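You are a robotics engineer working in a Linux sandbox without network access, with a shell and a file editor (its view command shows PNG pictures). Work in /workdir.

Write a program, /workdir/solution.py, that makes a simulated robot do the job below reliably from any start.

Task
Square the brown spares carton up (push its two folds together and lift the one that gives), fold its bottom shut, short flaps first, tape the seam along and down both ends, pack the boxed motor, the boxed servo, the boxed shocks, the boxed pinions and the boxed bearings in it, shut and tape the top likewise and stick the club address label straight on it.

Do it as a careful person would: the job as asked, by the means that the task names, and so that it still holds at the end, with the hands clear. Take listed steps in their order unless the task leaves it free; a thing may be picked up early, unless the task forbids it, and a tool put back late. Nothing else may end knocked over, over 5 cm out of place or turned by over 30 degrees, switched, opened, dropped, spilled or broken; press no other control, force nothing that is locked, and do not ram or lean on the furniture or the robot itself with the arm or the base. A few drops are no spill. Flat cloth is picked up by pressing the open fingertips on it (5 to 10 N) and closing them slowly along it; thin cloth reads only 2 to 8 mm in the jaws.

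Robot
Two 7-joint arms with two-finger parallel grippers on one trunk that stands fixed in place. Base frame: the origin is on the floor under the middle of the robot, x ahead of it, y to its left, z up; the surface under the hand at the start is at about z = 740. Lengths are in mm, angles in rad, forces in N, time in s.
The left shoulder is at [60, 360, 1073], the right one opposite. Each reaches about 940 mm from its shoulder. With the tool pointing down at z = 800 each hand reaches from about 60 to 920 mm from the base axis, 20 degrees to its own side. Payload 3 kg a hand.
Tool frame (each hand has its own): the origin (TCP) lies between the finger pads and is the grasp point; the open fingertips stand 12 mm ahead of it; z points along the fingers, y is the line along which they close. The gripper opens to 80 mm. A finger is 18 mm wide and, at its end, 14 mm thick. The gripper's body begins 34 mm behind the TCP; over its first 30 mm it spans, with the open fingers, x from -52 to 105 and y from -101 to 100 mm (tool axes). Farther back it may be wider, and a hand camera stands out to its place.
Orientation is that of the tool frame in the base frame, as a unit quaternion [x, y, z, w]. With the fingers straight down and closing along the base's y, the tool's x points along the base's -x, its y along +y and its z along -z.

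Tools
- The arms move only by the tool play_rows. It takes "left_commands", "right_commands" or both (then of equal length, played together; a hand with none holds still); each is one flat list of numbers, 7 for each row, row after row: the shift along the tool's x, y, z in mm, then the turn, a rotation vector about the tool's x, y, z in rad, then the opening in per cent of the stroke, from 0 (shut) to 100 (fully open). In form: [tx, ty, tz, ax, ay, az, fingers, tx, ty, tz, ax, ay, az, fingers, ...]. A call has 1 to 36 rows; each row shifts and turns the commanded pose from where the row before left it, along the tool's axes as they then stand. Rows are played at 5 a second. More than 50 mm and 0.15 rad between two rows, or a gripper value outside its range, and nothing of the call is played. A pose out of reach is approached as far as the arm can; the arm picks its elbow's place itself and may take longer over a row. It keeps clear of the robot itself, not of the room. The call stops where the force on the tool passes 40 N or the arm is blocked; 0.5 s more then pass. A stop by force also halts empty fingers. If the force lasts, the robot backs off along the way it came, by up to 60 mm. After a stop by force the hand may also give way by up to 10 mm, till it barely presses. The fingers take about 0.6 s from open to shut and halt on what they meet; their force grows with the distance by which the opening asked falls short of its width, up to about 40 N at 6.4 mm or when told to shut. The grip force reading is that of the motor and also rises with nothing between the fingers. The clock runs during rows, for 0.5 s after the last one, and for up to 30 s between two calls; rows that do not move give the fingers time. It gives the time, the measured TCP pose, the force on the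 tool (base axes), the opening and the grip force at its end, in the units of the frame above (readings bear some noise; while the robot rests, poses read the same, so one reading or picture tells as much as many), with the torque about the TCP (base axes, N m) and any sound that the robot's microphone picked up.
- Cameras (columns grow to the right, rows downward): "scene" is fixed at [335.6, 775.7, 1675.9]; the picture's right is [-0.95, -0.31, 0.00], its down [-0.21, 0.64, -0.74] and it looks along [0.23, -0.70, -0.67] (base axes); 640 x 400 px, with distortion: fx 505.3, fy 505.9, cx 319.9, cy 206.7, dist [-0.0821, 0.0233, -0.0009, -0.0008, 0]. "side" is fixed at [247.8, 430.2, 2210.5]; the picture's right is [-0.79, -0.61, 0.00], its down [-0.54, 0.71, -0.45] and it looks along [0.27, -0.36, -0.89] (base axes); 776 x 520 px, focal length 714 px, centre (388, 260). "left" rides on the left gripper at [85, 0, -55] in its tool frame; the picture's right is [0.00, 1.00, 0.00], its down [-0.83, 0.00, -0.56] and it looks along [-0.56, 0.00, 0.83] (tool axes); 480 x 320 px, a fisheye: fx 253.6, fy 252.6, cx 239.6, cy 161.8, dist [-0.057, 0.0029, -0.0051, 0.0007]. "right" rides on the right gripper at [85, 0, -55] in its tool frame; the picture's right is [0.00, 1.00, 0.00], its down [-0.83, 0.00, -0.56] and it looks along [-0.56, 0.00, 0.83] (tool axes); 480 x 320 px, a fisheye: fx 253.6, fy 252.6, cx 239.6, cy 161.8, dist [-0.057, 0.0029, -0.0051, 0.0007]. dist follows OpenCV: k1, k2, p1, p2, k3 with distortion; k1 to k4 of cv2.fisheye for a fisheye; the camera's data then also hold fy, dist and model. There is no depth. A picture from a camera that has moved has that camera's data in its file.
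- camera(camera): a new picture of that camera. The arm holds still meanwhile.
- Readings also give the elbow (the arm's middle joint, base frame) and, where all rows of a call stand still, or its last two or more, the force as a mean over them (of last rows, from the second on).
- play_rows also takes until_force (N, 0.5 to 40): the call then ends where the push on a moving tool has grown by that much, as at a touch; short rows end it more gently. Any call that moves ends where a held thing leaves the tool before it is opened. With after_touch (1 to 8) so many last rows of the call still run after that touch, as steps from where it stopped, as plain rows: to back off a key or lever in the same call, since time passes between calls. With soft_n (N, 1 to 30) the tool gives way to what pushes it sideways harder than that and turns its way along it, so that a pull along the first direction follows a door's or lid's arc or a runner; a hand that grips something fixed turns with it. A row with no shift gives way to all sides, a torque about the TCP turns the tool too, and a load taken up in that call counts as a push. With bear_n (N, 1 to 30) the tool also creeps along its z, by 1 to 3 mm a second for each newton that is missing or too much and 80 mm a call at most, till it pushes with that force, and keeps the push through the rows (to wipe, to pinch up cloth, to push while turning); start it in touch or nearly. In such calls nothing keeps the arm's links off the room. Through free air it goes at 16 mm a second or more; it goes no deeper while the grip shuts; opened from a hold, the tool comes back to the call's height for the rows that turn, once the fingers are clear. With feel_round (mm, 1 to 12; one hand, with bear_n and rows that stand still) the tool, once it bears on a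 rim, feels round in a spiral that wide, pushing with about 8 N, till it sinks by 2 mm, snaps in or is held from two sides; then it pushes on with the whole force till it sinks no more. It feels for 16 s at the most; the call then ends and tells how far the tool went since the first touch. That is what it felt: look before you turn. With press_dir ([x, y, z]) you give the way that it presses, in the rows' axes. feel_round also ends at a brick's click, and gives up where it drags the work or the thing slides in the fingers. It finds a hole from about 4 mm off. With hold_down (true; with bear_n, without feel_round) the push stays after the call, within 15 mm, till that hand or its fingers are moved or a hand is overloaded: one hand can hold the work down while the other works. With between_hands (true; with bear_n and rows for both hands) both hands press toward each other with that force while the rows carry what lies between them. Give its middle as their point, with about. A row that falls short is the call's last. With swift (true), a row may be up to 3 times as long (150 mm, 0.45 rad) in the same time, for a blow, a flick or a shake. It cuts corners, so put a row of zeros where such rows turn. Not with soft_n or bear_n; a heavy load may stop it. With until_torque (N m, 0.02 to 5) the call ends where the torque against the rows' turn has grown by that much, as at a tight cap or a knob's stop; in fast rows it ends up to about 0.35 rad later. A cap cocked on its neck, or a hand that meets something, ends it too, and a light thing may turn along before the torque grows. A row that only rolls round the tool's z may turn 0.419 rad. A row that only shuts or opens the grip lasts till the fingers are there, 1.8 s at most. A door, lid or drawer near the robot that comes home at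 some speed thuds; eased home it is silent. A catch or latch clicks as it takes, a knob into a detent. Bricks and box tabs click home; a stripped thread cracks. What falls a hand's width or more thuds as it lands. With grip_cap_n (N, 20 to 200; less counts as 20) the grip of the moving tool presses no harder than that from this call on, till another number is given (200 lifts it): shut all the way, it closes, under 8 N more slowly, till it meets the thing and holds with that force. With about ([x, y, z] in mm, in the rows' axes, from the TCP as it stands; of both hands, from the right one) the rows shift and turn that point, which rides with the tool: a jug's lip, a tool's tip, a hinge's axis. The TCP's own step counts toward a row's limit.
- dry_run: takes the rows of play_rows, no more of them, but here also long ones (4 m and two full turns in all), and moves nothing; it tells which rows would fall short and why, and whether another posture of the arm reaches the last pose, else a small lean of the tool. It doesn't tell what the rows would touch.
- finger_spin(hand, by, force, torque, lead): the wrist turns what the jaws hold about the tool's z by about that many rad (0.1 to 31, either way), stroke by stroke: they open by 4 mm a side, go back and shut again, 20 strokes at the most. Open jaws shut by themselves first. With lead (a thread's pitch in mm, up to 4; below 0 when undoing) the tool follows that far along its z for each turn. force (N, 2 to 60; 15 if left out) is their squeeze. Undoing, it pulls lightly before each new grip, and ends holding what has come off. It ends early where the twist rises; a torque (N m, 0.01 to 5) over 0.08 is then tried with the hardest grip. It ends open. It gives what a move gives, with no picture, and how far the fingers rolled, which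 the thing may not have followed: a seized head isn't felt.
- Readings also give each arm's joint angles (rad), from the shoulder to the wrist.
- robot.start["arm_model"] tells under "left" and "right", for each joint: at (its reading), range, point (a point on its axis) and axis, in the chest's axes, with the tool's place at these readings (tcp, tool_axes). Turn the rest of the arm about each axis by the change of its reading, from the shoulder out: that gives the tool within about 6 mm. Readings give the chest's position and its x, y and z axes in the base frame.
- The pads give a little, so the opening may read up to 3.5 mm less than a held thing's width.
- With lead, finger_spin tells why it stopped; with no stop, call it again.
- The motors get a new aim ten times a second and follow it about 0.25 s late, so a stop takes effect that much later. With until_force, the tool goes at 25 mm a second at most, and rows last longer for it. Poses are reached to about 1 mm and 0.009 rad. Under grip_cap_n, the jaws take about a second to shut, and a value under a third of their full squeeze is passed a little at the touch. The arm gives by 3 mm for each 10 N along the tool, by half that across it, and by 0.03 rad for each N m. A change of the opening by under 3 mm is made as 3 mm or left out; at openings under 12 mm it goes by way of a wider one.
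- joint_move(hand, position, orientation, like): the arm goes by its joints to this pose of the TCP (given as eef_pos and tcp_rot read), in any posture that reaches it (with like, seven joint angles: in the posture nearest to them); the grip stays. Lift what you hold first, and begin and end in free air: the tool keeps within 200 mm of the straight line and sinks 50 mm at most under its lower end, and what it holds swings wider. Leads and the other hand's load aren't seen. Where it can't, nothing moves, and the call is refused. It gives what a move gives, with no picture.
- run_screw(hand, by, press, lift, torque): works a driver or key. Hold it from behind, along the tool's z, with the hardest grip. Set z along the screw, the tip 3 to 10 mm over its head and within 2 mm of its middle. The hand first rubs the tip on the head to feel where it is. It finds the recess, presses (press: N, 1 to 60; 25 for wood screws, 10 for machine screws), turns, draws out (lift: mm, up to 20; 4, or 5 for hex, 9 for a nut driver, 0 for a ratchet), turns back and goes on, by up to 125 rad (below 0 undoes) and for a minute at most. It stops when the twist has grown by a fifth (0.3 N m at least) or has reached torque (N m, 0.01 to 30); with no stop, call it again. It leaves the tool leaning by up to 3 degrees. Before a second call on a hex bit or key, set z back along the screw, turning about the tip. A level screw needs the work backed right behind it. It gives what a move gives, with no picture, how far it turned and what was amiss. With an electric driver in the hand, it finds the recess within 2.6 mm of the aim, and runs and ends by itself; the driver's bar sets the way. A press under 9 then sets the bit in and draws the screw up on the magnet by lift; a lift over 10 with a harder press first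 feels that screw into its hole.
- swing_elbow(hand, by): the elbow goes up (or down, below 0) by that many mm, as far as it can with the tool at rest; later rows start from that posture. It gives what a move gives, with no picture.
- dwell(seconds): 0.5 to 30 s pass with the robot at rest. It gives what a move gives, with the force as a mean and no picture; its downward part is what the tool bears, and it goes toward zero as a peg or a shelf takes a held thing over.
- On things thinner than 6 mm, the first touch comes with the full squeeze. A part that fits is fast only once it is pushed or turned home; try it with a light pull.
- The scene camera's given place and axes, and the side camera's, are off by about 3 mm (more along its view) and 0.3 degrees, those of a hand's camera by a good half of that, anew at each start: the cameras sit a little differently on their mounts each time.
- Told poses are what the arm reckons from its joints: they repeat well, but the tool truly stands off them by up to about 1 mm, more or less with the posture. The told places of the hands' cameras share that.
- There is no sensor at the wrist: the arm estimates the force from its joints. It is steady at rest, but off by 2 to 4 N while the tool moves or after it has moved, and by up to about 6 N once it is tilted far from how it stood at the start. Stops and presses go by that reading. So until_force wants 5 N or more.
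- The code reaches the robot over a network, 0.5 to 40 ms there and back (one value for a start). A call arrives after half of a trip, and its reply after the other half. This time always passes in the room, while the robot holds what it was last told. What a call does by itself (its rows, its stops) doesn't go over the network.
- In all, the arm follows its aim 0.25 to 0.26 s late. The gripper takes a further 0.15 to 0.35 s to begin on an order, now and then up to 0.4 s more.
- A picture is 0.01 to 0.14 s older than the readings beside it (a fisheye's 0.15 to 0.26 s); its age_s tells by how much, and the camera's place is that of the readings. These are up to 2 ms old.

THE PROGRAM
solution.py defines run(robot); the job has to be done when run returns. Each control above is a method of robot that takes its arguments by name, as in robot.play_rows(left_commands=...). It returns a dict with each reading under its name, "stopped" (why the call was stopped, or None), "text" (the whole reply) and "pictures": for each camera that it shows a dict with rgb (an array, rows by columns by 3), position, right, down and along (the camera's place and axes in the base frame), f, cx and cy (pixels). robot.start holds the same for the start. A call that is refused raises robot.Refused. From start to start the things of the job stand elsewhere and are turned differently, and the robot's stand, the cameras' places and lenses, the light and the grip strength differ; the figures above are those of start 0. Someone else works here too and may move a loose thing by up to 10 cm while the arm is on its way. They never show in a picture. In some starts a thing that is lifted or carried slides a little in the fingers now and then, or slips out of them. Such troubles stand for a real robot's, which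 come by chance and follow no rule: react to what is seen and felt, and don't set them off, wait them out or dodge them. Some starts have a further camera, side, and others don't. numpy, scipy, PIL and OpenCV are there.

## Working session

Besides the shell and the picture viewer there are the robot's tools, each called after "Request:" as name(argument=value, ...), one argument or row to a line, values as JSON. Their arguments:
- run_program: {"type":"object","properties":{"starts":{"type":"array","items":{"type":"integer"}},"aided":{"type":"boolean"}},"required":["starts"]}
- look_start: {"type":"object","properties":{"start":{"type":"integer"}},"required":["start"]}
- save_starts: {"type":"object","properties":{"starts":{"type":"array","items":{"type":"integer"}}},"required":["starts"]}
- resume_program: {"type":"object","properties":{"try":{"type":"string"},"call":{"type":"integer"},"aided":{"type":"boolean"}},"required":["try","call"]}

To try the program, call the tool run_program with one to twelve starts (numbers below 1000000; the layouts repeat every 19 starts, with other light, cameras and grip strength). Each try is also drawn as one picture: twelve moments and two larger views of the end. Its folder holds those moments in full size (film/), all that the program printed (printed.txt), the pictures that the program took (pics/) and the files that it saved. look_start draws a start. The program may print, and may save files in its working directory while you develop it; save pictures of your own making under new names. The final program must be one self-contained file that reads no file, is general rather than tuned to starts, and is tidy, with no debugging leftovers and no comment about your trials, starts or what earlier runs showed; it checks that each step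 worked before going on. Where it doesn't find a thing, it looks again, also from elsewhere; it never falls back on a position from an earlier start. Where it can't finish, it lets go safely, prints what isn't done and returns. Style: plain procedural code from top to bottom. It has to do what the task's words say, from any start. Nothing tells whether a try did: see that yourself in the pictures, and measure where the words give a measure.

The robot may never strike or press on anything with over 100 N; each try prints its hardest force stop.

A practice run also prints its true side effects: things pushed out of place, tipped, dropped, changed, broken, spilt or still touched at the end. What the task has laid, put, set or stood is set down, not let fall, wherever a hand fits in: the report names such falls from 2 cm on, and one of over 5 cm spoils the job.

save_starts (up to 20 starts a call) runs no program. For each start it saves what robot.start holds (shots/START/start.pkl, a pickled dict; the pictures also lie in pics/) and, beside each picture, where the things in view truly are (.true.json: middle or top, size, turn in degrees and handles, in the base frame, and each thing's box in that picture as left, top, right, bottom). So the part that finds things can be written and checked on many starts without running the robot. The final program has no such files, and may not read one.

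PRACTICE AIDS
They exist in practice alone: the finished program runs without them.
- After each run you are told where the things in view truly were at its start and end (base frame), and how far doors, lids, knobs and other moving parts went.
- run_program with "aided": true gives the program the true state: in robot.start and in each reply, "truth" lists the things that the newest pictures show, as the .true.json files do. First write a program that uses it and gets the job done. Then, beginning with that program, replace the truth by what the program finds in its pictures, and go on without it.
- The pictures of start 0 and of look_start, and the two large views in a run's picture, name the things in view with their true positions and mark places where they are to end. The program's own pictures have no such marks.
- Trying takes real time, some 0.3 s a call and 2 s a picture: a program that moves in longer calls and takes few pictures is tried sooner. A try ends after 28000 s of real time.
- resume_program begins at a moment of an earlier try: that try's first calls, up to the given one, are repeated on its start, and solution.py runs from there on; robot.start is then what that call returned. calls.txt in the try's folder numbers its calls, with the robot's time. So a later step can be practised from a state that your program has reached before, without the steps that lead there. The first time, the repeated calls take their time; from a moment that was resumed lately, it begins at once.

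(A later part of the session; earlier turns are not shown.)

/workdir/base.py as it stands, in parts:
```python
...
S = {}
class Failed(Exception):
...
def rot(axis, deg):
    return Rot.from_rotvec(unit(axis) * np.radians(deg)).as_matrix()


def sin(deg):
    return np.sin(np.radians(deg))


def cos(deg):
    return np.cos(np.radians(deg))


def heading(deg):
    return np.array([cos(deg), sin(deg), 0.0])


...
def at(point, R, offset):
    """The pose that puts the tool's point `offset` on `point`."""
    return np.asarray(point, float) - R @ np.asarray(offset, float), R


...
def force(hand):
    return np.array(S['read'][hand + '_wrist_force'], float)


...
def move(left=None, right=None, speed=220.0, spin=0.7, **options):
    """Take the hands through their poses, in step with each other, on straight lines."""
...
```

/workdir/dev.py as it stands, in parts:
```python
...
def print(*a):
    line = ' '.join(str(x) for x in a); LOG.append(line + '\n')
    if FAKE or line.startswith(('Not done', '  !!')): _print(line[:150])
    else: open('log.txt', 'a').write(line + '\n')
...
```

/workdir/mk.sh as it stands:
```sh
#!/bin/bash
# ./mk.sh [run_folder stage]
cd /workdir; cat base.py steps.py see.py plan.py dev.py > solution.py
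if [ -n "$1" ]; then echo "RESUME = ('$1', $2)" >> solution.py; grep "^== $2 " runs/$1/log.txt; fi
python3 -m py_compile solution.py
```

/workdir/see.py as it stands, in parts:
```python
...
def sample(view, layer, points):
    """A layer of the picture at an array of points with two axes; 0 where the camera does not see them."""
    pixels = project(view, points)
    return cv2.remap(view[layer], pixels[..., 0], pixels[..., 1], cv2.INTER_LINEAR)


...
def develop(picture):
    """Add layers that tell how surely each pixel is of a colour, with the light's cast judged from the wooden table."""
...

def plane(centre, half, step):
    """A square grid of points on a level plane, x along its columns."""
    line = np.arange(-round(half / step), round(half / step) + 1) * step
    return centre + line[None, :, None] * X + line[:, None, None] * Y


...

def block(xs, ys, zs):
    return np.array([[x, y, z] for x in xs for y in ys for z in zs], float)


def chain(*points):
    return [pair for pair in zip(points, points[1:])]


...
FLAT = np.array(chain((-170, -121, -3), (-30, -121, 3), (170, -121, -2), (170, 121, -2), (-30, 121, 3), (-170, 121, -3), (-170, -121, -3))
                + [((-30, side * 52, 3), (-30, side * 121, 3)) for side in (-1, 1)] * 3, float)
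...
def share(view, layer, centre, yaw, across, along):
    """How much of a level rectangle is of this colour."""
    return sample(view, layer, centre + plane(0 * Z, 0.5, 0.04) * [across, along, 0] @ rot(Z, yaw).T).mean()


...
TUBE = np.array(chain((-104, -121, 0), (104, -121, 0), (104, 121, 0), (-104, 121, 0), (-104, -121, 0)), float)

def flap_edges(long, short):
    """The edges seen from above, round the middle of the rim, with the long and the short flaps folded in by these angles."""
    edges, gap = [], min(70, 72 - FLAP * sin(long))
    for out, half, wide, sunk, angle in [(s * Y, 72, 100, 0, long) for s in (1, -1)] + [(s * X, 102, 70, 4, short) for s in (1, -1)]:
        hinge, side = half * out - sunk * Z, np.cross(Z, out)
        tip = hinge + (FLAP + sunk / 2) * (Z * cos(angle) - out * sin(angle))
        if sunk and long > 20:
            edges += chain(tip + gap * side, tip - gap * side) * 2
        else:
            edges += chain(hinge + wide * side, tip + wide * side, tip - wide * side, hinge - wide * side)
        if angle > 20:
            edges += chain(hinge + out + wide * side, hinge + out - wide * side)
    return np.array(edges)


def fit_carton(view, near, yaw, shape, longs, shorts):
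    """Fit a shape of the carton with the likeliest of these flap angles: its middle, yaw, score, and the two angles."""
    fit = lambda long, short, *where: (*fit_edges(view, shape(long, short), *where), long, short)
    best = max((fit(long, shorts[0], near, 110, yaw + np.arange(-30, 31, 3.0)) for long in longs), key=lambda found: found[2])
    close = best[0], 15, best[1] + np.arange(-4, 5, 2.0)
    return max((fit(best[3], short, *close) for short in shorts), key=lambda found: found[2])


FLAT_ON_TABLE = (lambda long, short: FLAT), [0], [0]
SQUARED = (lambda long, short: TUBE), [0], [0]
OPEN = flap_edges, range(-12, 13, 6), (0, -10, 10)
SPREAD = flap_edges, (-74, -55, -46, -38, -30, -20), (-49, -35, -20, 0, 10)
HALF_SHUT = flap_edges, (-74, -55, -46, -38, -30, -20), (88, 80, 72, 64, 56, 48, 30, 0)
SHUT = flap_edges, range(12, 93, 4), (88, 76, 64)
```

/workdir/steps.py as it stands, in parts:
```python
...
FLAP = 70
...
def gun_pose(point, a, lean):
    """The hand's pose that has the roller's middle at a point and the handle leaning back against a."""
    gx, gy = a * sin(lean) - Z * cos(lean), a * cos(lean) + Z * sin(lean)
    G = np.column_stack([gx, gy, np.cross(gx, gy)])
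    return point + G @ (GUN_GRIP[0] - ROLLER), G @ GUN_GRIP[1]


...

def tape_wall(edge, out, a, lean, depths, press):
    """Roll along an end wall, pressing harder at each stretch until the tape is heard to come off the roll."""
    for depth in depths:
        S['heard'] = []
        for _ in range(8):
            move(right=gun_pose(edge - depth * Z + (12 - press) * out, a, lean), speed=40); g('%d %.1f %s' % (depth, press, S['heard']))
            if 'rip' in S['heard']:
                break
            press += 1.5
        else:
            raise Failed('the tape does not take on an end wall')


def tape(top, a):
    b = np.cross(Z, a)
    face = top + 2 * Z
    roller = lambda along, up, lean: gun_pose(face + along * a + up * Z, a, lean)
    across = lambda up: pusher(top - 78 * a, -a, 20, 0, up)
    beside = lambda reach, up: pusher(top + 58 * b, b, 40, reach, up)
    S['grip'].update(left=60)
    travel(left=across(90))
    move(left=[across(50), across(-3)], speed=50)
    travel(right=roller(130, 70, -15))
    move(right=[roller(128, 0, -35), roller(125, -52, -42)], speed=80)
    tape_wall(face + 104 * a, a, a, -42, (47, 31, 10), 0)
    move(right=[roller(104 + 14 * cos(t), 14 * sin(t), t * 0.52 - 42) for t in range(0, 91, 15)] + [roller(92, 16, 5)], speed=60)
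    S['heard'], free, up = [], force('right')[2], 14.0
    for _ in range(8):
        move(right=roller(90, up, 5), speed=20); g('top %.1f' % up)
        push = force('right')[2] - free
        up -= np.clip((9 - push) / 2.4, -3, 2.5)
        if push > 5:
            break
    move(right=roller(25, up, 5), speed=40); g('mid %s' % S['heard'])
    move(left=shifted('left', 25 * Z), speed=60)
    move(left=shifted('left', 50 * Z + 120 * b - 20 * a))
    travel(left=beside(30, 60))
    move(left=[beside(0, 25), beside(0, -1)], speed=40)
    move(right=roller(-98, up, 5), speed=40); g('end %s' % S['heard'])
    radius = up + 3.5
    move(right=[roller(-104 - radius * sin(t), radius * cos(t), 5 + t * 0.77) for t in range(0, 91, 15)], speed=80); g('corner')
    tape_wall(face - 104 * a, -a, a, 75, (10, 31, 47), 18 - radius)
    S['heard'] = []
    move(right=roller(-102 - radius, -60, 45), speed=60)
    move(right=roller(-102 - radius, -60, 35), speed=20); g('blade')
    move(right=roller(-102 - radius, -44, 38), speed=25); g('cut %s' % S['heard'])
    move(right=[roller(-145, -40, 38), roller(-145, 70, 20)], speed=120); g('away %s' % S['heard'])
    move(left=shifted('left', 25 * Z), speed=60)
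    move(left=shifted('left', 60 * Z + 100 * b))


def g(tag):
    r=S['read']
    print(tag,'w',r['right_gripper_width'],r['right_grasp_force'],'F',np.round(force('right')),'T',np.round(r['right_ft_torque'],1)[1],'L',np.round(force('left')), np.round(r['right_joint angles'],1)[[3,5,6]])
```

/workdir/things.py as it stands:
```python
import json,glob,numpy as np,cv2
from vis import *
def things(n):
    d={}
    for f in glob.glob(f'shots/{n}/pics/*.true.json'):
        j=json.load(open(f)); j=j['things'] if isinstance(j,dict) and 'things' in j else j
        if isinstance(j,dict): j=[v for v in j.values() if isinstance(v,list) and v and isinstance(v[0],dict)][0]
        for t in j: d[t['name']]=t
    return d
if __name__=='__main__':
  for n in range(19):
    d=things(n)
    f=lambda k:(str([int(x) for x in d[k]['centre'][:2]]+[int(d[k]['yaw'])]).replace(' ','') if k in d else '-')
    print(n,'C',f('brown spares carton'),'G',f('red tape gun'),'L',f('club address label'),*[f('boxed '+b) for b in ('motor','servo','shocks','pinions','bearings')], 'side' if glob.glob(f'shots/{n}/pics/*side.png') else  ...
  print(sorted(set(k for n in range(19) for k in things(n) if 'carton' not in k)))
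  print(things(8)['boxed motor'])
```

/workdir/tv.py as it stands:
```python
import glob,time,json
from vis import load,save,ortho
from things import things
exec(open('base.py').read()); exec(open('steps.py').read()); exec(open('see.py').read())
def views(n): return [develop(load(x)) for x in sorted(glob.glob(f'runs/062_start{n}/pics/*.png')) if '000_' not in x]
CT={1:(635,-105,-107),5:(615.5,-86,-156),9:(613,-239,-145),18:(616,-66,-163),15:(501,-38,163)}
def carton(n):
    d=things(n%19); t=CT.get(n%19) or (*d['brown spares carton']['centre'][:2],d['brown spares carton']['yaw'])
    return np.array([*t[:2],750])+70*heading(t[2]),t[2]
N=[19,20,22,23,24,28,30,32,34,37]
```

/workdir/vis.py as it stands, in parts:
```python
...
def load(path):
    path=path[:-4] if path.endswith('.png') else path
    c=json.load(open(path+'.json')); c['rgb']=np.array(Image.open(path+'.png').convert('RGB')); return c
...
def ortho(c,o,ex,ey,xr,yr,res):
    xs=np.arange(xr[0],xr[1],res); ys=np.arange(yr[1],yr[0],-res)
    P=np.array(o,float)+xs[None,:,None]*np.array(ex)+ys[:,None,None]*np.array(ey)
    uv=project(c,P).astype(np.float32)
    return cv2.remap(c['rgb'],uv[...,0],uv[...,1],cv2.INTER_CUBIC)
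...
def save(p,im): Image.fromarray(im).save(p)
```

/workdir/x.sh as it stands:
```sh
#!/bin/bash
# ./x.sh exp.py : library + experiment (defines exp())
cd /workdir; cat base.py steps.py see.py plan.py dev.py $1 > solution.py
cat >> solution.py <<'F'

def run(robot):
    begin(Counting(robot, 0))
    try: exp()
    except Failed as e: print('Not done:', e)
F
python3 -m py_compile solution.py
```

View /workdir/v/a.png

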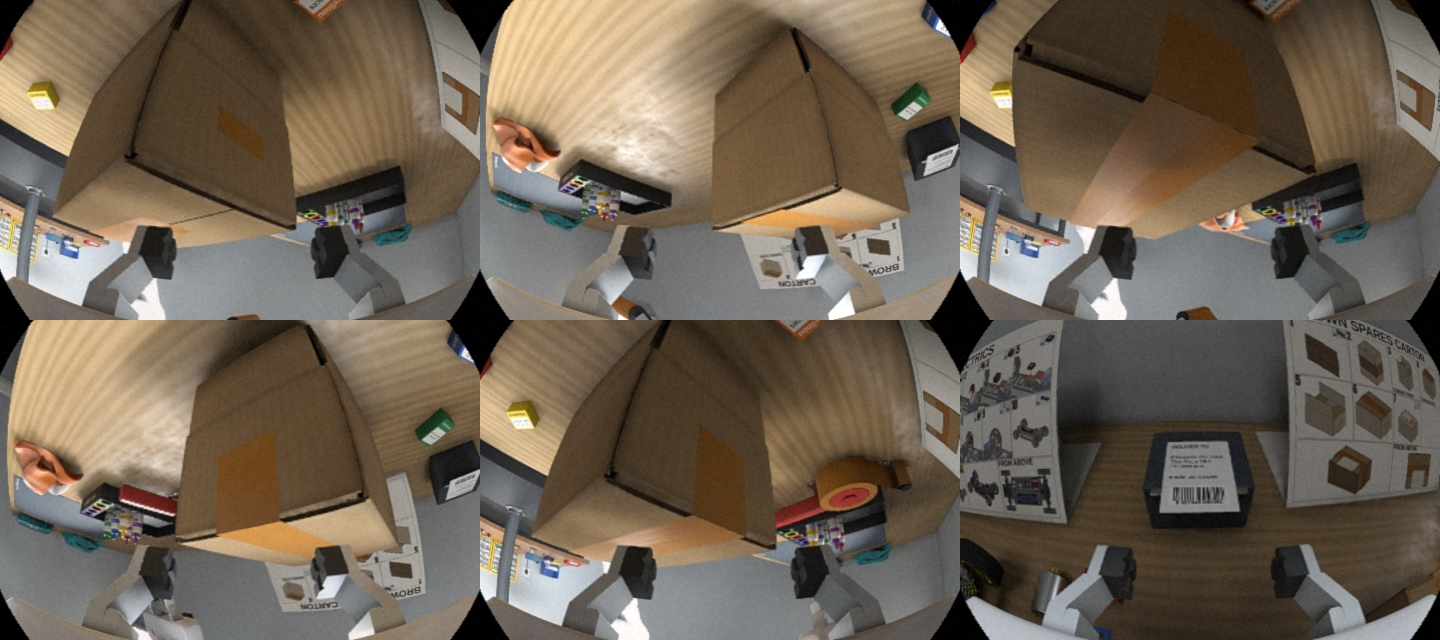

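```bash
cd /workdir && cat > t2.py <<'E'
from tv import *
from PIL import Image
out=[]
for f,x,y in (('037_start8/pics/119_left',568+104,-80),('039_start8/pics/119_left',568-104,-80),('039_start8/pics/125_left',568+104,-80),('066_start8/pics/'+sorted(glob.glob('runs/066_start8/pics/*left.png'))[-1].split('/')[-1],546-104,-64)):
    c=load('runs/'+f); im=ortho(c,[x,y,914],Y,Z,(-90,90),(-120,20),0.5)
    for d in range(0,110,10): im[40+2*d,170:190]=(0,255,255)
    out.append(im)
Image.fromarray(np.hstack(out)).save('v/a.png')
E
python3 t2.py
```

```text
(no output)
```

View /workdir/v/a.png

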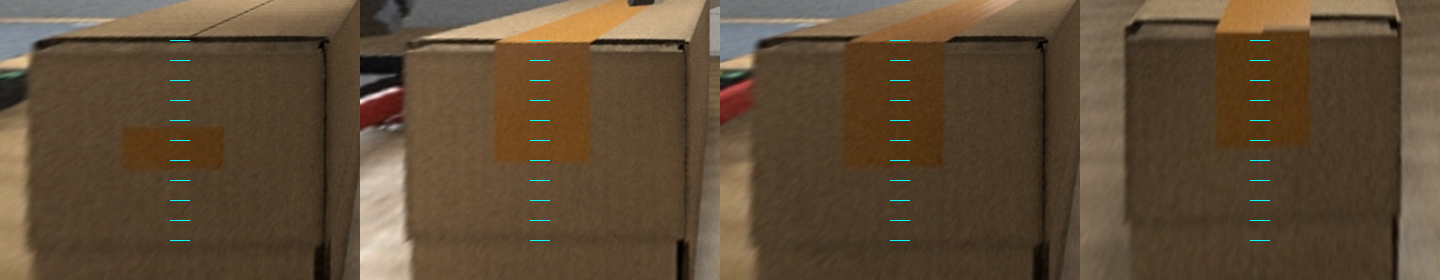

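```bash
cd /workdir; python3 - <<'E'
from things import things
import numpy as np
for n in (8,1,2,0):
    t=things(n).get('red tape gun')
    if t:
        d=np.array(t['handles'][0])-t['centre']; y=np.radians(t['yaw']); print(t['yaw'],np.round([d[0]*np.cos(y)+d[1]*np.sin(y),-d[0]*np.sin(y)+d[1]*np.cos(y),d[2]],1))
E
python3 - <<'E'
s=open('steps.py').read()
i=s.index('def tape_wall'); j=s.index('def tape(top')
s=s[:i]+'''def tape_wall(edge, out, a, lean, first, last, press):
    """Press the roller on an end wall until the tape is heard to come off the roll, and roll on along the wall."""
    roller = lambda depth, press: gun_pose(edge - depth * Z + (12 - press) * out, a, lean)
    S['heard'] = []
    for press in press + 1.5 * np.arange(10):
        move(right=roller(first, press), speed=40); g('%d %.1f %s' % (first, press, S['heard']))
        if 'rip' in S['heard']:
            break
    else:
        raise Failed('the tape does not take on an end wall')
    for s in np.linspace(0, 1, 11):
        move(right=roller(first + (last - first) * s, press + 1 + 1.5 * s), speed=20); g('%d %s' % (first + (last - first) * s, len(S['heard'])))


'''+s[j:]
s=s.replace("-42, (47, 31, 10), 0)","-42, 47, 6, 0)").replace("75, (10, 31, 47), 18 - radius)","75, 7, 46, 18 - radius)")
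i=s.index('def g(tag)')
s=s[:i]+'''def g(tag):
    r=S['read']; t=[t for t in r.get('truth',[]) if t['name']=='red tape gun']; o=''
    if t:
        c=np.array(t[0]['centre']); d=np.array(t[0]['handles'][0])-c
        L=np.degrees(np.arctan2(-d[0],d[2]))-np.degrees(np.arctan2(18,93.5)); gx=X*sin(L)-Z*cos(L); gy=X*cos(L)+Z*sin(L)
        o='lean %.0f roller %s' % (L, np.round(c+141.5*gx-51*gy))
    print(tag,'w',r['right_gripper_width'],'F',np.round(force('right')),'L',np.round(force('left')),o)
'''
open('steps.py','w').write(s)
E
```

```text
10.0 [-93.4 -17.    0. ]
```

```bash
cd /workdir && sed -i 's/np.arctan2(18,93.5)/np.arctan2(17,93.4)/' steps.py && ./mk.sh 064_start8 6
```

```text
== 6 tape the bottom call 182
```

Request:
resume_program(
  try="064_start8",
  call=182,
  aided=true,
)

```text
start 8: the program ran to its end; ended at 891 s after 310 calls; force stops 5, the hardest at 59 N; side effects: carton gun is still touched; spares carton front top is still touched; boxed motor was let fall 2 cm into its place; boxed pinions was let fall 2 cm into its place; picture: runs/067_start8/film.png
truly, at the start (base frame, mm): brown spares carton middle [549.0, -82.0, 742.0], turned -92.0 degrees; boxed motor middle [483.0, 188.0, 760.0], turned 128.0 degrees; brown spares carton inside top [504.0, -81.0, 813.0], turned -92.0 degrees; boxed servo middle [605.0, 142.0, 753.0], turned -39.0 degrees; boxed shocks middle [710.0, 103.0, 751.0], turned 34.0 degrees; boxed pinions middle [419.0, 65.0, 750.0], turned -47.0 degrees; boxed bearings middle [762.0, -72.0, 752.0], turned -163.0 degrees; club address label middle [848.0, 153.0, 815.0], turned -89.0 degrees; brown spares carton back top flap middle [630.0, -225.0, 751.0], turned to 0.0 degrees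 (shut 90.0, open 0.0); brown spares carton right top flap middle [625.0, -255.0, 744.0], turned to -0.0 degrees (shut 90.0, open 0.0); brown spares carton back wall middle [544.0, -222.0, 751.0], turned to 178.0 degrees (shut 90.0, open 0.0); brown spares carton right wall middle [543.0, -253.0, 744.0], turned to 2.0 degrees (shut 90.0, open 0.0); red tape gun middle [674.0, -398.0, 769.0], turned 10.0 degrees; brown spares carton front top flap middle [635.0, -85.0, 742.0], turned to 0.0 degrees (shut 90.0, open 0.0); brown spares carton back bottom flap middle [458.0, -219.0, 751.0], turned to 0.0 degrees (shut 90.0, open 0.0); brown spares carton left top flap middle [632.0, -55.0, 748.0], turned to 0.0 degrees (shut 90.0, open 0.0)
truly, at the end (base frame, mm): brown spares carton middle [560.0, -146.0, 792.0], turned 175.0 degrees; boxed motor middle [576.0, -54.0, 766.0], turned 86.0 degrees; brown spares carton inside top [566.0, -75.0, 748.0], turned 175.0 degrees; boxed shocks middle [567.0, -61.0, 822.0], turned -95.0 degrees; boxed pinions middle [556.0, -113.0, 754.0], turned -6.0 degrees; boxed bearings middle [577.0, -22.0, 823.0], turned -5.0 degrees; club address label middle [848.0, 153.0, 815.0], turned -89.0 degrees; brown spares carton right top flap middle [494.0, -69.0, 860.0], turned to 55.0 degrees (shut 90.0, open 0.0); red tape gun middle [846.0, -100.0, 869.0], turned 176.0 degrees; brown spares carton back top flap middle [572.0, 5.0, 878.0], turned to -13.4 degrees (shut 90.0, open 0.0); brown spares carton left top flap middle [639.0, -80.0, 860.0], turned to 53.8 degrees (shut 90.0, open 0.0); brown spares carton right wall middle [464.0, -66.0, 792.0], turned to 89.9 degrees (shut 90.0, open 0.0); brown spares carton back wall middle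 [572.0, -3.0, 792.0], turned to 90.1 degrees (shut 90.0, open 0.0); brown spares carton right bottom flap middle [500.0, -69.0, 745.0], turned to 89.7 degrees (shut 90.0, open 0.0); brown spares carton front bottom flap middle [563.0, -111.0, 742.0], turned to 90.0 degrees (shut 90.0, open 0.0); brown spares carton back bottom flap middle [569.0, -39.0, 742.0], turned to 89.9 degrees (shut 90.0, open 0.0)
truly, parts that move: brown spares carton back top flap turns from 90 (shut) to 0 (open) degrees: 0 at the start, -117.5 to 4.9 on the way, -13.4 at the end; brown spares carton right top flap turns from 90 (shut) to 0 (open) degrees: -0 at the start, -83.6 to 94.5 on the way, 55 at the end; brown spares carton back wall turns from 90 (shut) to 0 (open) degrees: 178 at the start, 90.1 to 178 on the way, 90.1 at the end; brown spares carton right wall turns from 90 (shut) to 0 (open) degrees: 2 at the start, 2 to 89.9 on the way, 89.9 at the end; brown spares carton front top flap turns from 90 (shut) to 0 (open) degrees: 0 at the start, -131 to 4.9 on the way, -21.4 at the end; brown spares carton back bottom flap turns from 90 (shut) to 0 (open) degrees: 0 at the start, 0 to 90.3 on the way, 89.9 at the end; brown spares carton left top flap turns from 90 (shut) to 0 (open) degrees: 0 at the start, -87 to 91.9 on the way, 53.8 at the end; brown spares carton front bottom flap turns from 90 (shut) to 0 (open) degrees: 48.7 at the start, 48.7 to 90.4 on the way, 90 at the end
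  !! stopped in row 4 (right hand): the force on the tool passed its limit at 52 N (the readings are from after the stop); the commanded pose is now t
  !! stopped in row 3 (right hand): the force on the tool passed its limit at 59 N (the readings are from after the stop); the commanded pose is now t
  !! stopped in row 5 (right hand): the force on the tool passed its limit at 46 N (the readings are from after the stop); the commanded pose is now t
  !! stopped in row 3 (right hand): the force on the tool passed its limit at 52 N (the readings are from after the stop); the commanded pose is now t
  !! stopped in row 10 (left hand): the force on the tool passed its limit at 52 N (the readings are from after the stop); the commanded pose is now t
Not done: the tape does not take on an end wall
```

```bash
cd /workdir && cat runs/067_start8/log.txt | grep -v '^ \[\[' | cut -c1-150 | sed 's/ w 2[12]\.[09]//' | head -112
```

```text
== 6 tape the bottom call 182
carton [543. -65. 912.] -1.4 0.54 [48, 88] off [1. 8.]
  truth C[541, -138, 861] y-1 t90 I[543, -66, 906] y-1 Kbf=48 Kw=91 fbf=49 ftf=1 lbf=88 lw=89 rbf=90 rtf=0 | L [ 0 -1  0] R [0 0 0]
gun [ 673. -397.  769.] 11.1 0.69
at gun w 44.1 F [-2.  1.  1.] L [-1. -1. -1.] lean 80 roller [ 804. -398.  693.]
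grip F [-1.  0.  0.] L [-1. -1. -1.] lean 80 roller [ 804. -397.  693.]
raised F [-2.  0. -5.] L [ 0. -0. -0.] lean 34 roller [ 627. -329.  747.]
lifted F [-1. -1. -5.] L [ 0. -1. -0.] lean 0 roller [ 585. -331.  897.]
47 0.0 [] F [ 4. -0. -7.] L [-0. -0. 15.] lean -41 roller [659. -76. 865.]
47 1.5 ['rip'] F [ 6. -0. -6.] L [-2.  0. 16.] lean -41 roller [658. -76. 864.]
47 1 F [ 6. -0. -6.] L [-2.  0. 16.] lean -41 roller [659. -76. 863.]
42 1 F [ 5. -1. -7.] L [-2.  0. 16.] lean -40 roller [659. -76. 865.]
38 1 F [ 4. -2. -8.] L [-2.  1. 16.] lean -41 roller [658. -76. 871.]
34 1 F [ 4. -1. -7.] L [-2.  0. 15.] lean -41 roller [658. -76. 874.]
30 2 F [ 4. -2. -8.] L [-3.  0. 16.] lean -41 roller [658. -76. 878.]
26 2 F [ 4. -2. -8.] L [-3.  0. 16.] lean -41 roller [658. -76. 882.]
22 2 F [ 5. -1. -8.] L [-3.  1. 16.] lean -40 roller [659. -76. 885.]
18 2 F [ 6. -1. -7.] L [-3.  0. 16.] lean -41 roller [657. -76. 890.]
14 2 F [ 5. -2. -7.] L [-3.  0. 16.] lean -40 roller [658. -75. 893.]
10 3 F [ 5. -1. -7.] L [-3.  0. 16.] lean -41 roller [657. -76. 899.]
6 3 F [ 6. -2. -6.] L [-3.  0. 16.] lean -41 roller [657. -76. 902.]
top 14.0 F [ 0. -0. -5.] L [ 1. -1. 16.] lean 5 roller [631. -72. 926.]
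top 11.5 F [ 1. -0.  2.] L [ 2. -1. 15.] lean 5 roller [632. -72. 926.]
mid ['rip', 'rip'] F [ 2. -1.  2.] L [ 2. -1. 15.] lean 6 roller [570. -70. 925.]
end ['rip', 'rip', 'rip', 'rip', 'rip'] F [-0. -3.  1.] L [-2. -0. 15.] lean 4 roller [442. -66. 924.]
corner F [ 1.  0. -4.] L [-3.  0. 15.] lean 73 roller [422. -61. 909.]
7 3.8 [] F [-2.  0. -5.] L [-3. -0. 15.] lean 74 roller [428. -60. 904.]
7 5.3 ['rip'] F [-4.  1. -5.] L [-2. -0. 15.] lean 74 roller [429. -61. 904.]
7 1 F [-5.  1. -5.] L [-2. -1. 15.] lean 74 roller [429. -61. 904.]
10 1 F [-6.  0. -5.] L [-2. -0. 17.] lean 74 roller [429. -61. 899.]
14 1 F [-5. -0. -4.] L [-1. -1. 16.] lean 74 roller [429. -61. 894.]
18 2 F [-6. -1. -4.] L [-1. -0. 17.] lean 74 roller [428. -61. 890.]
22 2 F [-5. -0. -4.] L [-1. -1. 16.] lean 74 roller [429. -61. 888.]
26 2 F [-6. -0. -3.] L [-2. -1. 17.] lean 74 roller [429. -60. 882.]
30 2 F [-6. -1. -4.] L [-1. -0. 17.] lean 74 roller [430. -61. 881.]
34 2 F [-6. -0. -3.] L [-2. -1. 17.] lean 74 roller [429. -61. 875.]
38 3 F [-6.  0. -4.] L [-1. -1. 16.] lean 74 roller [429. -61. 871.]
42 3 F [-6. -0. -3.] L [-0. -1. 16.] lean 74 roller [429. -61. 867.]
46 3 F [-6. -0. -3.] L [-1. -1. 16.] lean 74 roller [430. -61. 864.]
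blade F [-1. -0. -7.] L [-1. -1. 16.] lean 34 roller [424. -63. 851.]
cut [] F [ 0. -1. -7.] L [-2. -1. 16.] lean 37 roller [423. -63. 867.]
away ['snap'] F [-1. -1. -6.] L [-2. -0. 17.] lean 20 roller [396. -64. 982.]
down F [-2.  2.  4.] L [-0. -1.  1.] lean 80 roller [ 801. -395.  693.]
carton [541. -65. 912.] -0.8 0.36 [48, 88] off [-2.  0.]
  truth C[543, -137, 861] y-1 t90 I[544, -66, 906] y-1 Kbf=90 Kw=91 fbf=90 lbf=90 lw=89 rbf=90 rtf=0 rw=89 | L [ 0 -2  0] R [-1  0  0]
== 7 turn it top up call 259
squeezed C[543, -136, 861] y-1 t90 I[545, -64, 906] y-1 Kbf=90 Ktf=1 Kw=91 fbf=90 ftf=1 lbf=90 lw=89 rbf=90 | L [-1 10  1] R [ -1 -12   0]
turned C[550, -146, 811] y179 t87 I[552, -72, 770] y179 Kbf=90 Ktf=1 Kw=91 fbf=90 ftf=1 lbf=90 lw=89 rbf=90 | L [-3 10  1] R [  1 -11  -1]
down C[551, -146, 792] y179 t89 I[553, -74, 748] y179 Kbf=90 Ktf=1 Kw=91 fbf=90 ftf=1 lbf=90 lw=89 rbf=90 | L [-3 12  3] R [  0 -10   8]
off C[550, -147, 792] y179 t90 I[551, -75, 748] y179 Kbf=90 Ktf=1 Kw=91 fbf=90 ftf=1 lbf=90 lw=89 rbf=90 | L [0 0 1] R [0 1 1]
carton [549. -74. 843.] -1.0 0.48 [0, 0] off [-9.  2.]
  truth C[550, -147, 792] y179 t90 I[551, -75, 748] y179 Ktf=1 Kw=91 ftf=1 lbf=90 ltf=0 lw=89 rtf=0 rw=89 | L [ 0 -2  0] R [0 1 0]
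in C[550, -147, 792] y179 t90 I[551, -75, 748] y179 Ktf=0 Kw=91 fbf=90 ftf=0 ltf=0 lw=89 rtf=0 rw=89 | L [-1  0  1] R [0 1 2]
most C[550, -152, 792] y178 t90 I[552, -81, 748] y178 Kbf=90 Ktf=-117 Kw=91 fbf=90 ftf=-130 lbf=90 rbf=90 rw=89 | L [ 0 -1  4] R [ 1 -1  8]
out C[550, -151, 792] y178 t90 I[552, -79, 748] y178 Ktf=-70 Kw=91 fbf=90 ftf=-78 ltf=0 lw=89 rtf=0 rw=89 | L [-1 -1  1] R [ 0  1 -1]
in C[550, -151, 792] y178 t90 I[552, -79, 748] y178 Ktf=-70 Kw=91 ftf=-78 lbf=90 ltf=0 lw=89 rtf=0 rw=89 | L [-1  0  0] R [0 1 2]
most C[556, -149, 792] y178 t90 I[559, -77, 748] y178 Ktf=-69 Kw=91 lbf=90 ltf=-87 lw=89 rbf=90 rtf=-84 rw=89 | L [ 0 -2  1] R [-2  1  3]
out C[564, -150, 792] y177 t90 I[567, -79, 748] y177 Ktf=-69 Kw=91 ftf=-78 lbf=90 ltf=-50 lw=89 rtf=-48 rw=89 | L [ 0 -1  0] R [0 0 0]
== 8 pack the boxes call 291
carton [579. -17. 843.] -1.4 0.31 [-38, 10] off [30. 57.]
  truth C[564, -150, 792] y177 t90 I[567, -79, 748] y177 Ktf=-69 Kw=91 ftf=-78 lbf=90 ltf=-50 lw=89 rtf=-48 rw=89 | L [-1  0  1] R [-1  0  0]
box motor [452. 226.] 135 0.92
packed motor C[563, -150, 792] y177 t90 I[567, -78, 748] y177 Kbf=90 Ktf=-70 Kw=91 ftf=-78 ltf=-50 lw=89 rtf=-48 rw=89 | L [ 0 -1 -1] R [1 0 1]
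carton [561. -77. 843.] -3.2 0.29 [-74, 10] off [-18. -60.]
  truth C[563, -150, 792] y177 t90 I[567, -78, 748] y177 Kbf=90 Ktf=-70 Kw=91 ftf=-78 lbf=90 ltf=-50 lw=89 rtf=-48 | L [0 0 1] R [0 0 0]
box servo [379. 165.] 45 0.9
packed servo C[563, -150, 792] y177 t90 I[567, -78, 748] y177 Kbf=90 Ktf=-70 Kw=91 ftf=-78 ltf=-50 lw=89 rtf=-48 rw=89 | L [1 0 0] R [1 0 0]
carton [564. -77. 843.] -2.3 0.27 [-74, -49] off [3. 0.]
  truth C[563, -150, 792] y177 t90 I[567, -78, 748] y177 Ktf=-70 Kw=91 ftf=-78 lbf=90 ltf=-50 lw=89 rtf=-48 rw=89 | L [-1 -1  0] R [-1  0 -1]
carton [567. -78. 843.] -2.7 0.49 [-74, -49] off [ 6. -2.]
  truth C[563, -150, 792] y177 t90 I[567, -78, 748] y177 Ktf=-70 Kw=91 ftf=-78 ltf=-50 lw=89 rbf=90 rtf=-48 rw=89 | L [-1 -1  0] R [0 1 0]
box shocks [750.  96.] 0 0.94
packed shocks C[563, -150, 792] y177 t90 I[567, -78, 748] y177 Kbf=90 Ktf=-70 Kw=91 ftf=-78 ltf=-50 lw=89 rtf=-48 rw=89 | L [ 0 -1  0] R [0 0 0]
carton [563. -77. 843.] -3.9 0.33 [-74, -49] off [-4.  2.]
  truth C[563, -150, 792] y177 t90 I[567, -78, 748] y177 Ktf=-70 Kw=91 ftf=-78 lbf=90 ltf=-50 lw=89 rtf=-48 rw=89 | L [ 0 -2  0] R [1 0 0]
box pinions [381.  84.] 134 0.78
packed pinions C[563, -150, 792] y177 t90 I[567, -78, 748] y177 Ktf=-70 Kw=91 fbf=90 ftf=-78 ltf=-50 lw=89 rtf=-48 rw=89 | L [ 0 -1 -1] R [1 0 0]
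carton [575.  -5. 843.] -2.9 0.29 [-74, 10] off [12. 72.]
  truth C[563, -150, 792] y177 t90 I[567, -78, 748] y177 Ktf=-70 Kw=91 ftf=-78 lbf=90 ltf=-50 lw=89 rtf=-48 rw=89 | L [ 0 -1  1] R [-2  0 -1]
box bearings [430. 313.] 89 0.86
box bearings [464. 267.] 90 0.84
box bearings [468. 269.] 92 0.83
packed bearings C[564, -150, 792] y177 t90 I[567, -79, 748] y177 Kbf=90 Ktf=-71 Kw=91 ftf=-78 ltf=-50 lw=89 rtf=-48 rw=89 | L [ 0 -2  0] R [ 0 -1  0]
== 9 fold the top call 423
carton [640. -81. 843.] -2.9 0.23 [-74, -49] off [ 65. -76.]
  truth C[564, -150, 792] y177 t90 I[567, -79, 748] y177 Kbf=90 Ktf=-71 Kw=91 ftf=-78 lbf=90 ltf=-50 lw=89 rtf=-48 | L [ 0 -1  0] R [0 1 0]
carton [562. -78. 843.] -3.2 0.39 [-74, 10] off [-13. -72.]
  truth C[564, -150, 792] y177 t90 I[567, -79, 748] y177 Ktf=-71 Kw=91 ftf=-78 ltf=-50 lw=89 rtf=-48 rw=89 | L [-1 -1  0] R [1 0 1]
in C[564, -150, 792] y177 t90 I[567, -79, 748] y177 Kw=91 ftf=-78 lbf=90 ltf=-50 lw=89 rbf=90 rtf=-48 rw=89 | L [-1  0  0] R [ 1 -1  1]
0 C[563, -151, 792] y176 t90 I[567, -79, 748] y176 Ktf=-71 ftf=-78 lbf=90 ltf=5 lw=89 rbf=90 rtf=-4 rw=89 | L [-1  0 -2] R [ 1 -2  0]
90 C[561, -151, 792] y176 t90 I[566, -80, 748] y176 Ktf=-71 Kw=91 lbf=90 ltf=90 lw=89 rbf=90 rtf=86 rw=89 | L [ 5 -1  4] R [-1 -3  7]
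  !! stopped in row 4 (right hand): the force on the tool passed its limit at 52 N (the readings are from after the stop); the commanded pose is now t
most C[561, -151, 792] y176 t90 I[567, -80, 748] y176 Ktf=-71 Kw=91 lbf=90 ltf=92 lw=89 rbf=90 rtf=94 rw=89 | L [-2 -1  3] R [-2 -3  7]
  !! stopped in row 3 (right hand): the force on the tool passed its limit at 59 N (the readings are from after the stop); the commanded pose is now t
60 C[561, -151, 792] y176 t90 I[567, -80, 748] y176 Ktf=-71 Kw=91 lbf=90 ltf=92 lw=89 rbf=90 rtf=94 rw=89 | L [ 1 -1  2] R [-4 -4  6]
out C[561, -151, 792] y176 t90 I[567, -80, 748] y176 Ktf=-71 Kw=91 ftf=-78 lbf=90 ltf=54 lw=89 rtf=55 rw=89 | L [ 1 -2  0] R [-3 -1 -2]
carton [616. -82. 843.] -4.0 0.29 [-74, 88] off [54. -4.]
  truth C[561, -151, 792] y176 t90 I[567, -80, 748] y176 Ktf=-71 Kw=91 ftf=-78 lbf=90 ltf=54 lw=89 rtf=55 rw=89 | L [0 0 0] R [ 0 -1  0]
in C[561, -151, 792] y176 t90 I[567, -80, 748] y176 Kbf=90 Ktf=-71 Kw=91 fbf=90 ftf=-78 ltf=54 lw=89 | L [0 0 0] R [-1 -1  0]
0 C[562, -150, 796] y176 t91 I[567, -79, 749] y176 Kbf=90 Ktf=-8 Kw=91 fbf=90 ftf=-13 ltf=54 lw=89 rtf=55 | L [-1  2 -1] R [ 0 -5 -2]
  !! stopped in row 5 (right hand): the force on the tool passed its limit at 46 N (the readings are from after the stop); the commanded pose is now t
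90 C[567, -157, 793] y177 t90 I[571, -86, 748] y177 Kbf=90 Ktf=5 Kw=90 fbf=90 ftf=5 ltf=54 lw=90 rtf=55 | L [ 5 17  1] R [ -6 -22   0]
  !! stopped in row 3 (right hand): the force on the tool passed its limit at 52 N (the readings are from after the stop); the commanded pose is now t
out C[566, -145, 792] y176 t90 I[571, -74, 748] y176 Kbf=90 Ktf=-13 Kw=90 fbf=90 ftf=-15 ltf=54 lw=90 rtf=55 | L [ 0 -1  2] R [-1 -1  0]
== 10 tape the top call 460
carton [614. -81. 843.] -4.3 0.33 [88, 88] off [-2.  1.]
  truth C[566, -145, 792] y176 t90 I[571, -74, 748] y176 Ktf=-13 Kw=90 fbf=90 ftf=-15 lbf=90 ltf=54 lw=90 rtf=55 | L [ 0 -1  0] R [-1  0  0]
posture right [ 1.4 -1.2 -1.1  2.4 -0.9  1.6 -0. ]
gun [ 670. -395.  769.] 11.7 0.69
at gun w 43.9 F [-2. -1. -0.] L [-0. -1.  1.] lean 80 roller [ 801. -395.  693.]
grip F [-0. -0.  1.] L [-1. -1.  0.] lean 80 roller [ 803. -395.  693.]
raised F [-1. -2. -6.] L [-2. -1.  0.] lean 35 roller [ 628. -327.  749.]
```

```bash
cd /workdir; ls runs/067_start8/pics/*right.png | xargs -n1 basename | tr '\n' ' '; python3 -c "
from PIL import Image
import glob
f=sorted(glob.glob('runs/067_start8/pics/*right.png'))
f=[x for x in f if int(x.split('/')[-1][:3])>250]
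print([x[-13:-10] for x in f])
f=[f[i] for i in (1,2,3,4,5,6,8,9,12)]
W=Image.new('RGB',(1440,960))
for i,x in enumerate(f): W.paste(Image.open(x),(480*(i%3),320*(i//3)))
W.save('v/a.png')"
```

```text
223_right.png 229_right.png 238_right.png 299_right.png 316_right.png 340_right.png 364_right.png 387_right.png 391_right.png 414_right.png 437_right.png 479_right.png 483_right.png 502_right.png 518_right.png 525_right.png 533_right.png ['299', '316', '340', '364', '387', '391', '414', '437', '479', '483', '502', '518', '525', '533']
```

View /workdir/v/a.png

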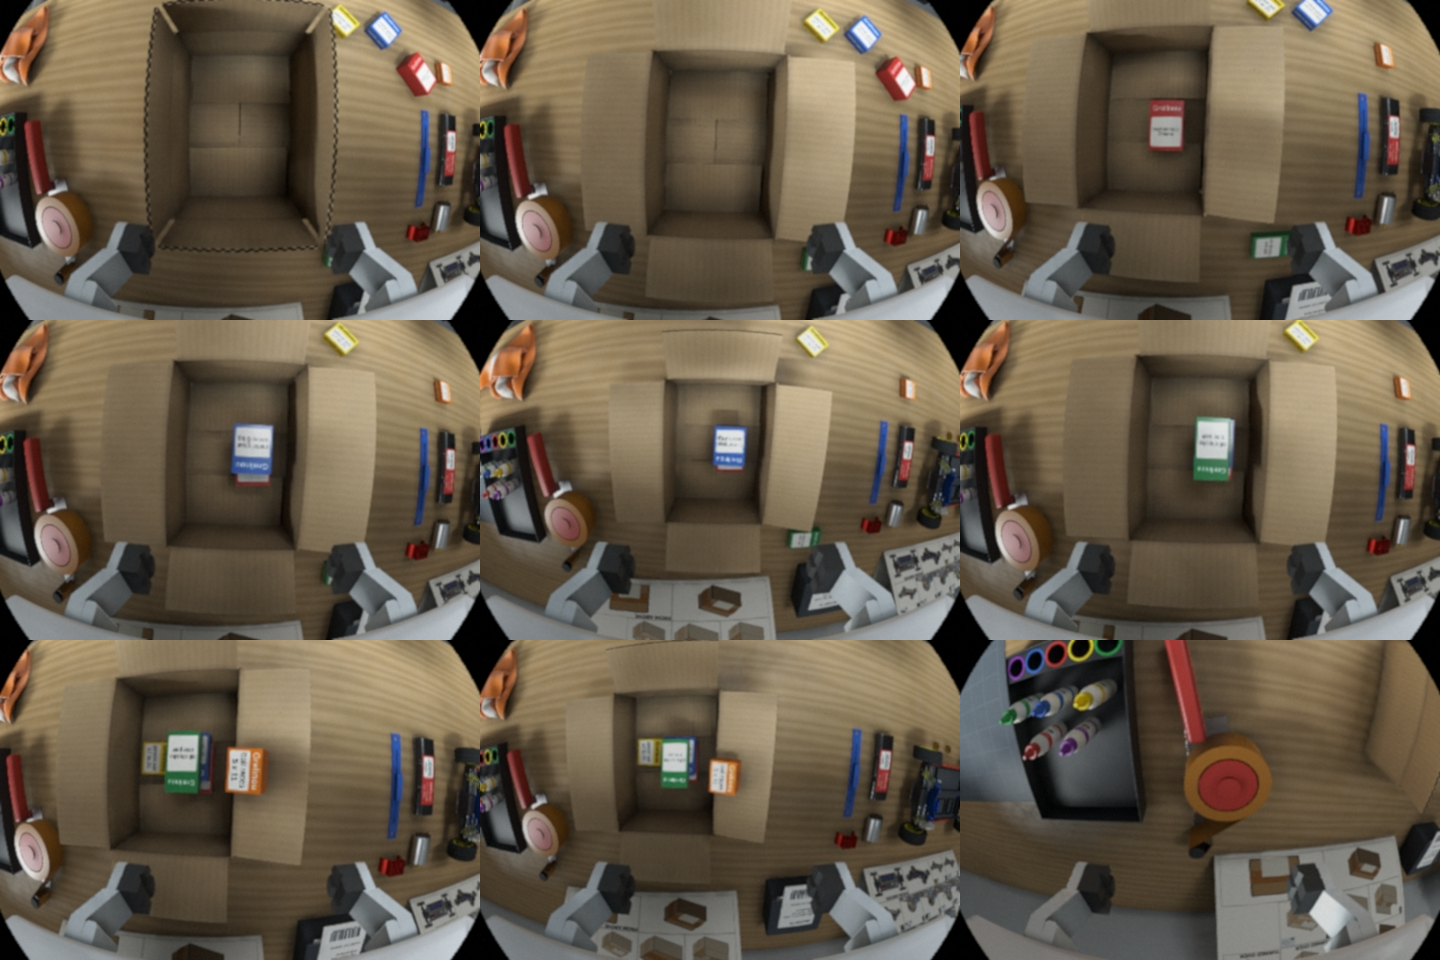

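```bash
cd /workdir && cp see.py see_old.py && python3 - <<'E'
s=open('see.py').read()
i=s.index('def plane('); j=s.index('def block(')
s=s[:i]+'''def plane(centre, half, step, yaw=0):
    """A square grid of points on a level plane, its columns counting along that heading."""
    line = np.arange(-round(half / step), round(half / step) + 1) * step
    return centre + line[None, :, None] * heading(yaw) + line[:, None, None] * heading(yaw + 90)


def search(view, maps, stencil, shapes, guess, span, yaws, step):
    """Slide the shapes' stencils over the rectified picture, coarsely and then finely. Returns centre, yaw, score and the shape's key."""
    centre = np.array(guess, float)
    size = max(abs(np.vstack(shape)[..., :2]).max() for shape in shapes.values()) * 1.25 + 15
    for _ in range(3):
        fits = []
        for yaw in yaws:
            layers, eye = maps(plane(centre, size + span, step, yaw), step), (view['position'] - centre) @ rot(Z, yaw)
            cells = lambda points: (eye + (points - eye) * eye[2] / (eye[2] - points[..., 2:]))[..., :2] / step + round(size / step)
            for key, shape in shapes.items():
                kernels = stencil([cells(part) for part in shape], 2 * round(size / step) + 1, step)
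                scores = sum(cv2.matchTemplate(layer, kernel, cv2.TM_CCORR) for layer, kernel in zip(layers, kernels))
                _, score, _, place = cv2.minMaxLoc(scores)
                fits.append((centre + rot(Z, yaw)[:, :2] @ (np.array(place) - (len(scores) - 1) / 2) * step, yaw, score, key))
        centre, yaw, score, key = max(fits, key=lambda fit: fit[2])
        yaws = yaw + np.linspace(-1, 1, 7) * (yaws[1] - yaws[0])
        span, step = 3 * step + 0.1 * span, max(step / 2, size / 150)
    return centre, yaw, score, key


def fit_solid(view, colours, parts, guess, span, yaws, others=0.6):
    """Fit the silhouette of convex parts, given round the guess, to the pixels of these colours."""
    def maps(grid, step):
        return [np.clip(sum(sample(view, colour, grid) for colour in colours), others * sample(view, 'thing', grid), 1)]

    def stencil(parts, side, step):
        inside = np.zeros((side, side), np.uint8)
        for part in parts:
            cv2.fillConvexPoly(inside, cv2.convexHull(np.int32(np.round(16 * part))), 1, shift=4)
        ring = (cv2.distanceTransform(1 - inside, cv2.DIST_L2, 3) < 9 / step) - inside
        return [np.float32((inside - ring.astype(float)) / inside.sum())]

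    return search(view, maps, stencil, {0: parts}, guess, span, yaws, 2.0)[:3]


def fit_edges(view, shapes, guess, span, yaws):
    """Fit the likeliest of these sets of edges, which run along or across the heading, to the straight lines in the picture."""
    def maps(grid, step):
        light, seen = cv2.GaussianBlur(sample(view, 'light', grid), (0, 0), 0.8 / step), sample(view, 'seen', grid) > 0.99
        for across in (0, 1):
            slope = cv2.Sobel(light, -1, across, 1 - across) / (8 * step)
            strength = (cv2.blur(slope, (2 * round(14 / step) + 1, 1)[::1 - 2 * across]) ** 2).sum(2)
            yield cv2.GaussianBlur(np.float32(seen * strength / (strength + FAINT ** 2)), (0, 0), 1.0)

    def stencil(edges, side, step):
        kernels = np.zeros((2, side, side), np.float32)
        for a, b in edges:
            cells = np.clip(np.round(np.linspace(a, b, int(np.linalg.norm(b - a)) + 2)).astype(int), 0, side - 1)
            np.add.at(kernels[np.argmax(abs(b - a))], (cells[:, 1], cells[:, 0]), 1)
        return [kernel / kernels.sum() - cv2.blur(kernel, (2 * round(9 / step) + 1,) * 2) / kernels.sum() for kernel in kernels]

    up = np.mean([edges[..., 2].mean() for edges in shapes.values()]) * Z
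    centre, *rest = search(view, lambda *where: list(maps(*where)), stencil, {key: edges - up for key, edges in shapes.items()}, guess + up, span, yaws, 3.0)
    return centre - up, *rest
FAINT = 0.025


'''+s[j:]
s=s.replace("centre + plane(0 * Z, 0.5, 0.04) * [across, along, 0]","centre + plane(0 * Z, 0.5, 0.04) * [across, along, 0]")
i=s.index('def flap_edges')
s=s[:i]+'''def flap_edges(long, short):
    """The edges seen from above, round the middle of the rim, with the long and the short flaps folded in by these angles."""
    edges, gap = [], min(70, 72 - FLAP * sin(long))
    for out, half, wide, sunk, angle in [(s * Y, 72, 100, 0, long) for s in (1, -1)] + [(s * X, 102, 70, 4, short) for s in (1, -1)]:
        hinge, side = half * out - sunk * Z, np.cross(Z, out)
        tip = hinge + (FLAP + sunk / 2) * (Z * cos(angle) - out * sin(angle))
        if sunk and long > 20:
            edges += chain(tip + gap * side, tip - gap * side) * 2
        else:
            edges += chain(tip + wide * side, tip - wide * side)
        if abs(angle) > 35:
            edges += [(hinge + s * wide * side, tip + s * wide * side) for s in (1, -1)]
        if abs(angle) > 15:
            edges += chain(*[hinge + np.sign(angle) * out + s * wide * side for s in (1, -1)])
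    return np.array(edges)


def flaps(longs, shorts):
    return {(long, short): flap_edges(long, short) for long in longs for short in shorts}


FLAT_ON_TABLE = {0: FLAT}
SQUARED = {0: TUBE}
OPEN = flaps((-8, 0, 8), (-8, 0, 8))
SPREAD = flaps((-74, -46, -36, -28), (-49, -35, -22, 0))
HALF_SHUT = flaps((-74, -46, -36, -28), (88, 76, 64, 54, 44))
SHUT = flaps(range(24, 65, 4), (88, 70))
TAPED = {0: np.array(chain((-103, -73, 2), (103, -73, 2), (103, 73, 2), (-103, 73, 2), (-103, -73, 2)) + [((-103, y, 2), (103, y, 2)) for y in (-24, 24)], float)}
'''
open('see.py','w').write(s)
E
cat > cset.py <<'E'
# picture, state, true centre, yaw
U=(567,-78.5,843)
CSET=[('064_start8/pics/110','FLAT_ON_TABLE',(546.5,-152,750),-92),('064_start8/pics/136','SQUARED',(549,-83,888),-92),
('064_start8/pics/153','OPEN',(558,-75,912),88),('064_start8/pics/169','OPEN',(545,-73,912),0),('064_start8/pics/184','SPREAD',(545,-71,912),-2),
('064_start8/pics/204','HALF_SHUT',(546,-73,912),-1),('064_start8/pics/221','SHUT',(544,-66,912),-1),('067_start8/pics/299','TAPED',(545,-66,912),-1),
('067_start8/pics/316','OPEN',(550,-75,843),-1)]+[('067_start8/pics/%d'%k,'SPREAD',U,-3) for k in (340,364,387,391,414,437,479,483)]+[('067_start8/pics/502','HALF_SHUT',(566,-80,843),-4)]
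E
cat > t1.py <<'E'
from tv import *
from cset import CSET
import sys
if len(sys.argv)>1: FAINT=float(sys.argv[1])
for f,st,c,y in CSET:
    v=develop(load('runs/%s_right.png'%f)); c=np.array(c,float)
    t=time.time(); r=fit_edges(v,eval(st),c+[20,-30,0],110,y+7+np.arange(-30,31,3.0)); t=time.time()-t
    alt=max(fit_edges(v,eval(st),c+d,15,y+np.arange(-3,4,3.0))[2] for d in np.array([[0,66,0],[0,-66,0],[60,0,0],[-60,0,0],[35,0,0],[-35,0,0]])*1.0)
    print(f[-3:],st,np.round(r[0]-c)[:2],round(r[1]-y,1),round(r[2],2),r[3],'alt',round(alt,2),round(t,1))
E
python3 t1.py
```

```text
110 FLAT_ON_TABLE [-2.  2.] 0.0 0.22 0 alt 0.14 0.5
136 SQUARED [-2.  0.] 0.3 0.22 0 alt 0.14 0.4
153 OPEN [-2.  0.] 0.3 0.33 (0, 0) alt 0.22 1.3
169 OPEN [40.  0.] 0.0 0.23 (0, 0) alt 0.28 1.4
184 SPREAD [ 6. -1.] -0.3 0.24 (-46, 0) alt 0.2 2.8
204 HALF_SHUT [-1. -0.] -0.0 0.28 (-46, 88) alt 0.19 3.3
221 SHUT [-1.  1.] -0.3 0.29 (48, 88) alt 0.28 3.1
299 TAPED [-4.  1.] 0.3 0.29 0 alt 0.28 0.3
316 OPEN [13.  0.] -0.3 0.3 (0, -8) alt 0.29 1.3
340 SPREAD [-3.  1.] 0.0 0.25 (-74, -35) alt 0.21 2.9
364 SPREAD [-3.  1.] 0.0 0.24 (-74, -35) alt 0.22 2.9
387 SPREAD [-3.  1.] 0.0 0.26 (-74, -35) alt 0.22 2.8
391 SPREAD [-3.  1.] -0.7 0.27 (-74, -35) alt 0.22 2.7
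414 SPREAD [29. -0.] 0.0 0.25 (-74, 0) alt 0.24 2.7
437 SPREAD [29. -0.] 0.0 0.22 (-74, 0) alt 0.21 2.8
479 SPREAD [-3.  1.] 0.0 0.24 (-74, -35) alt 0.2 2.9
483 SPREAD [-4.  1.] -0.7 0.26 (-74, -35) alt 0.19 2.8
502 HALF_SHUT [-1.  1.] -0.3 0.23 (-74, 54) alt 0.17 3.2
```

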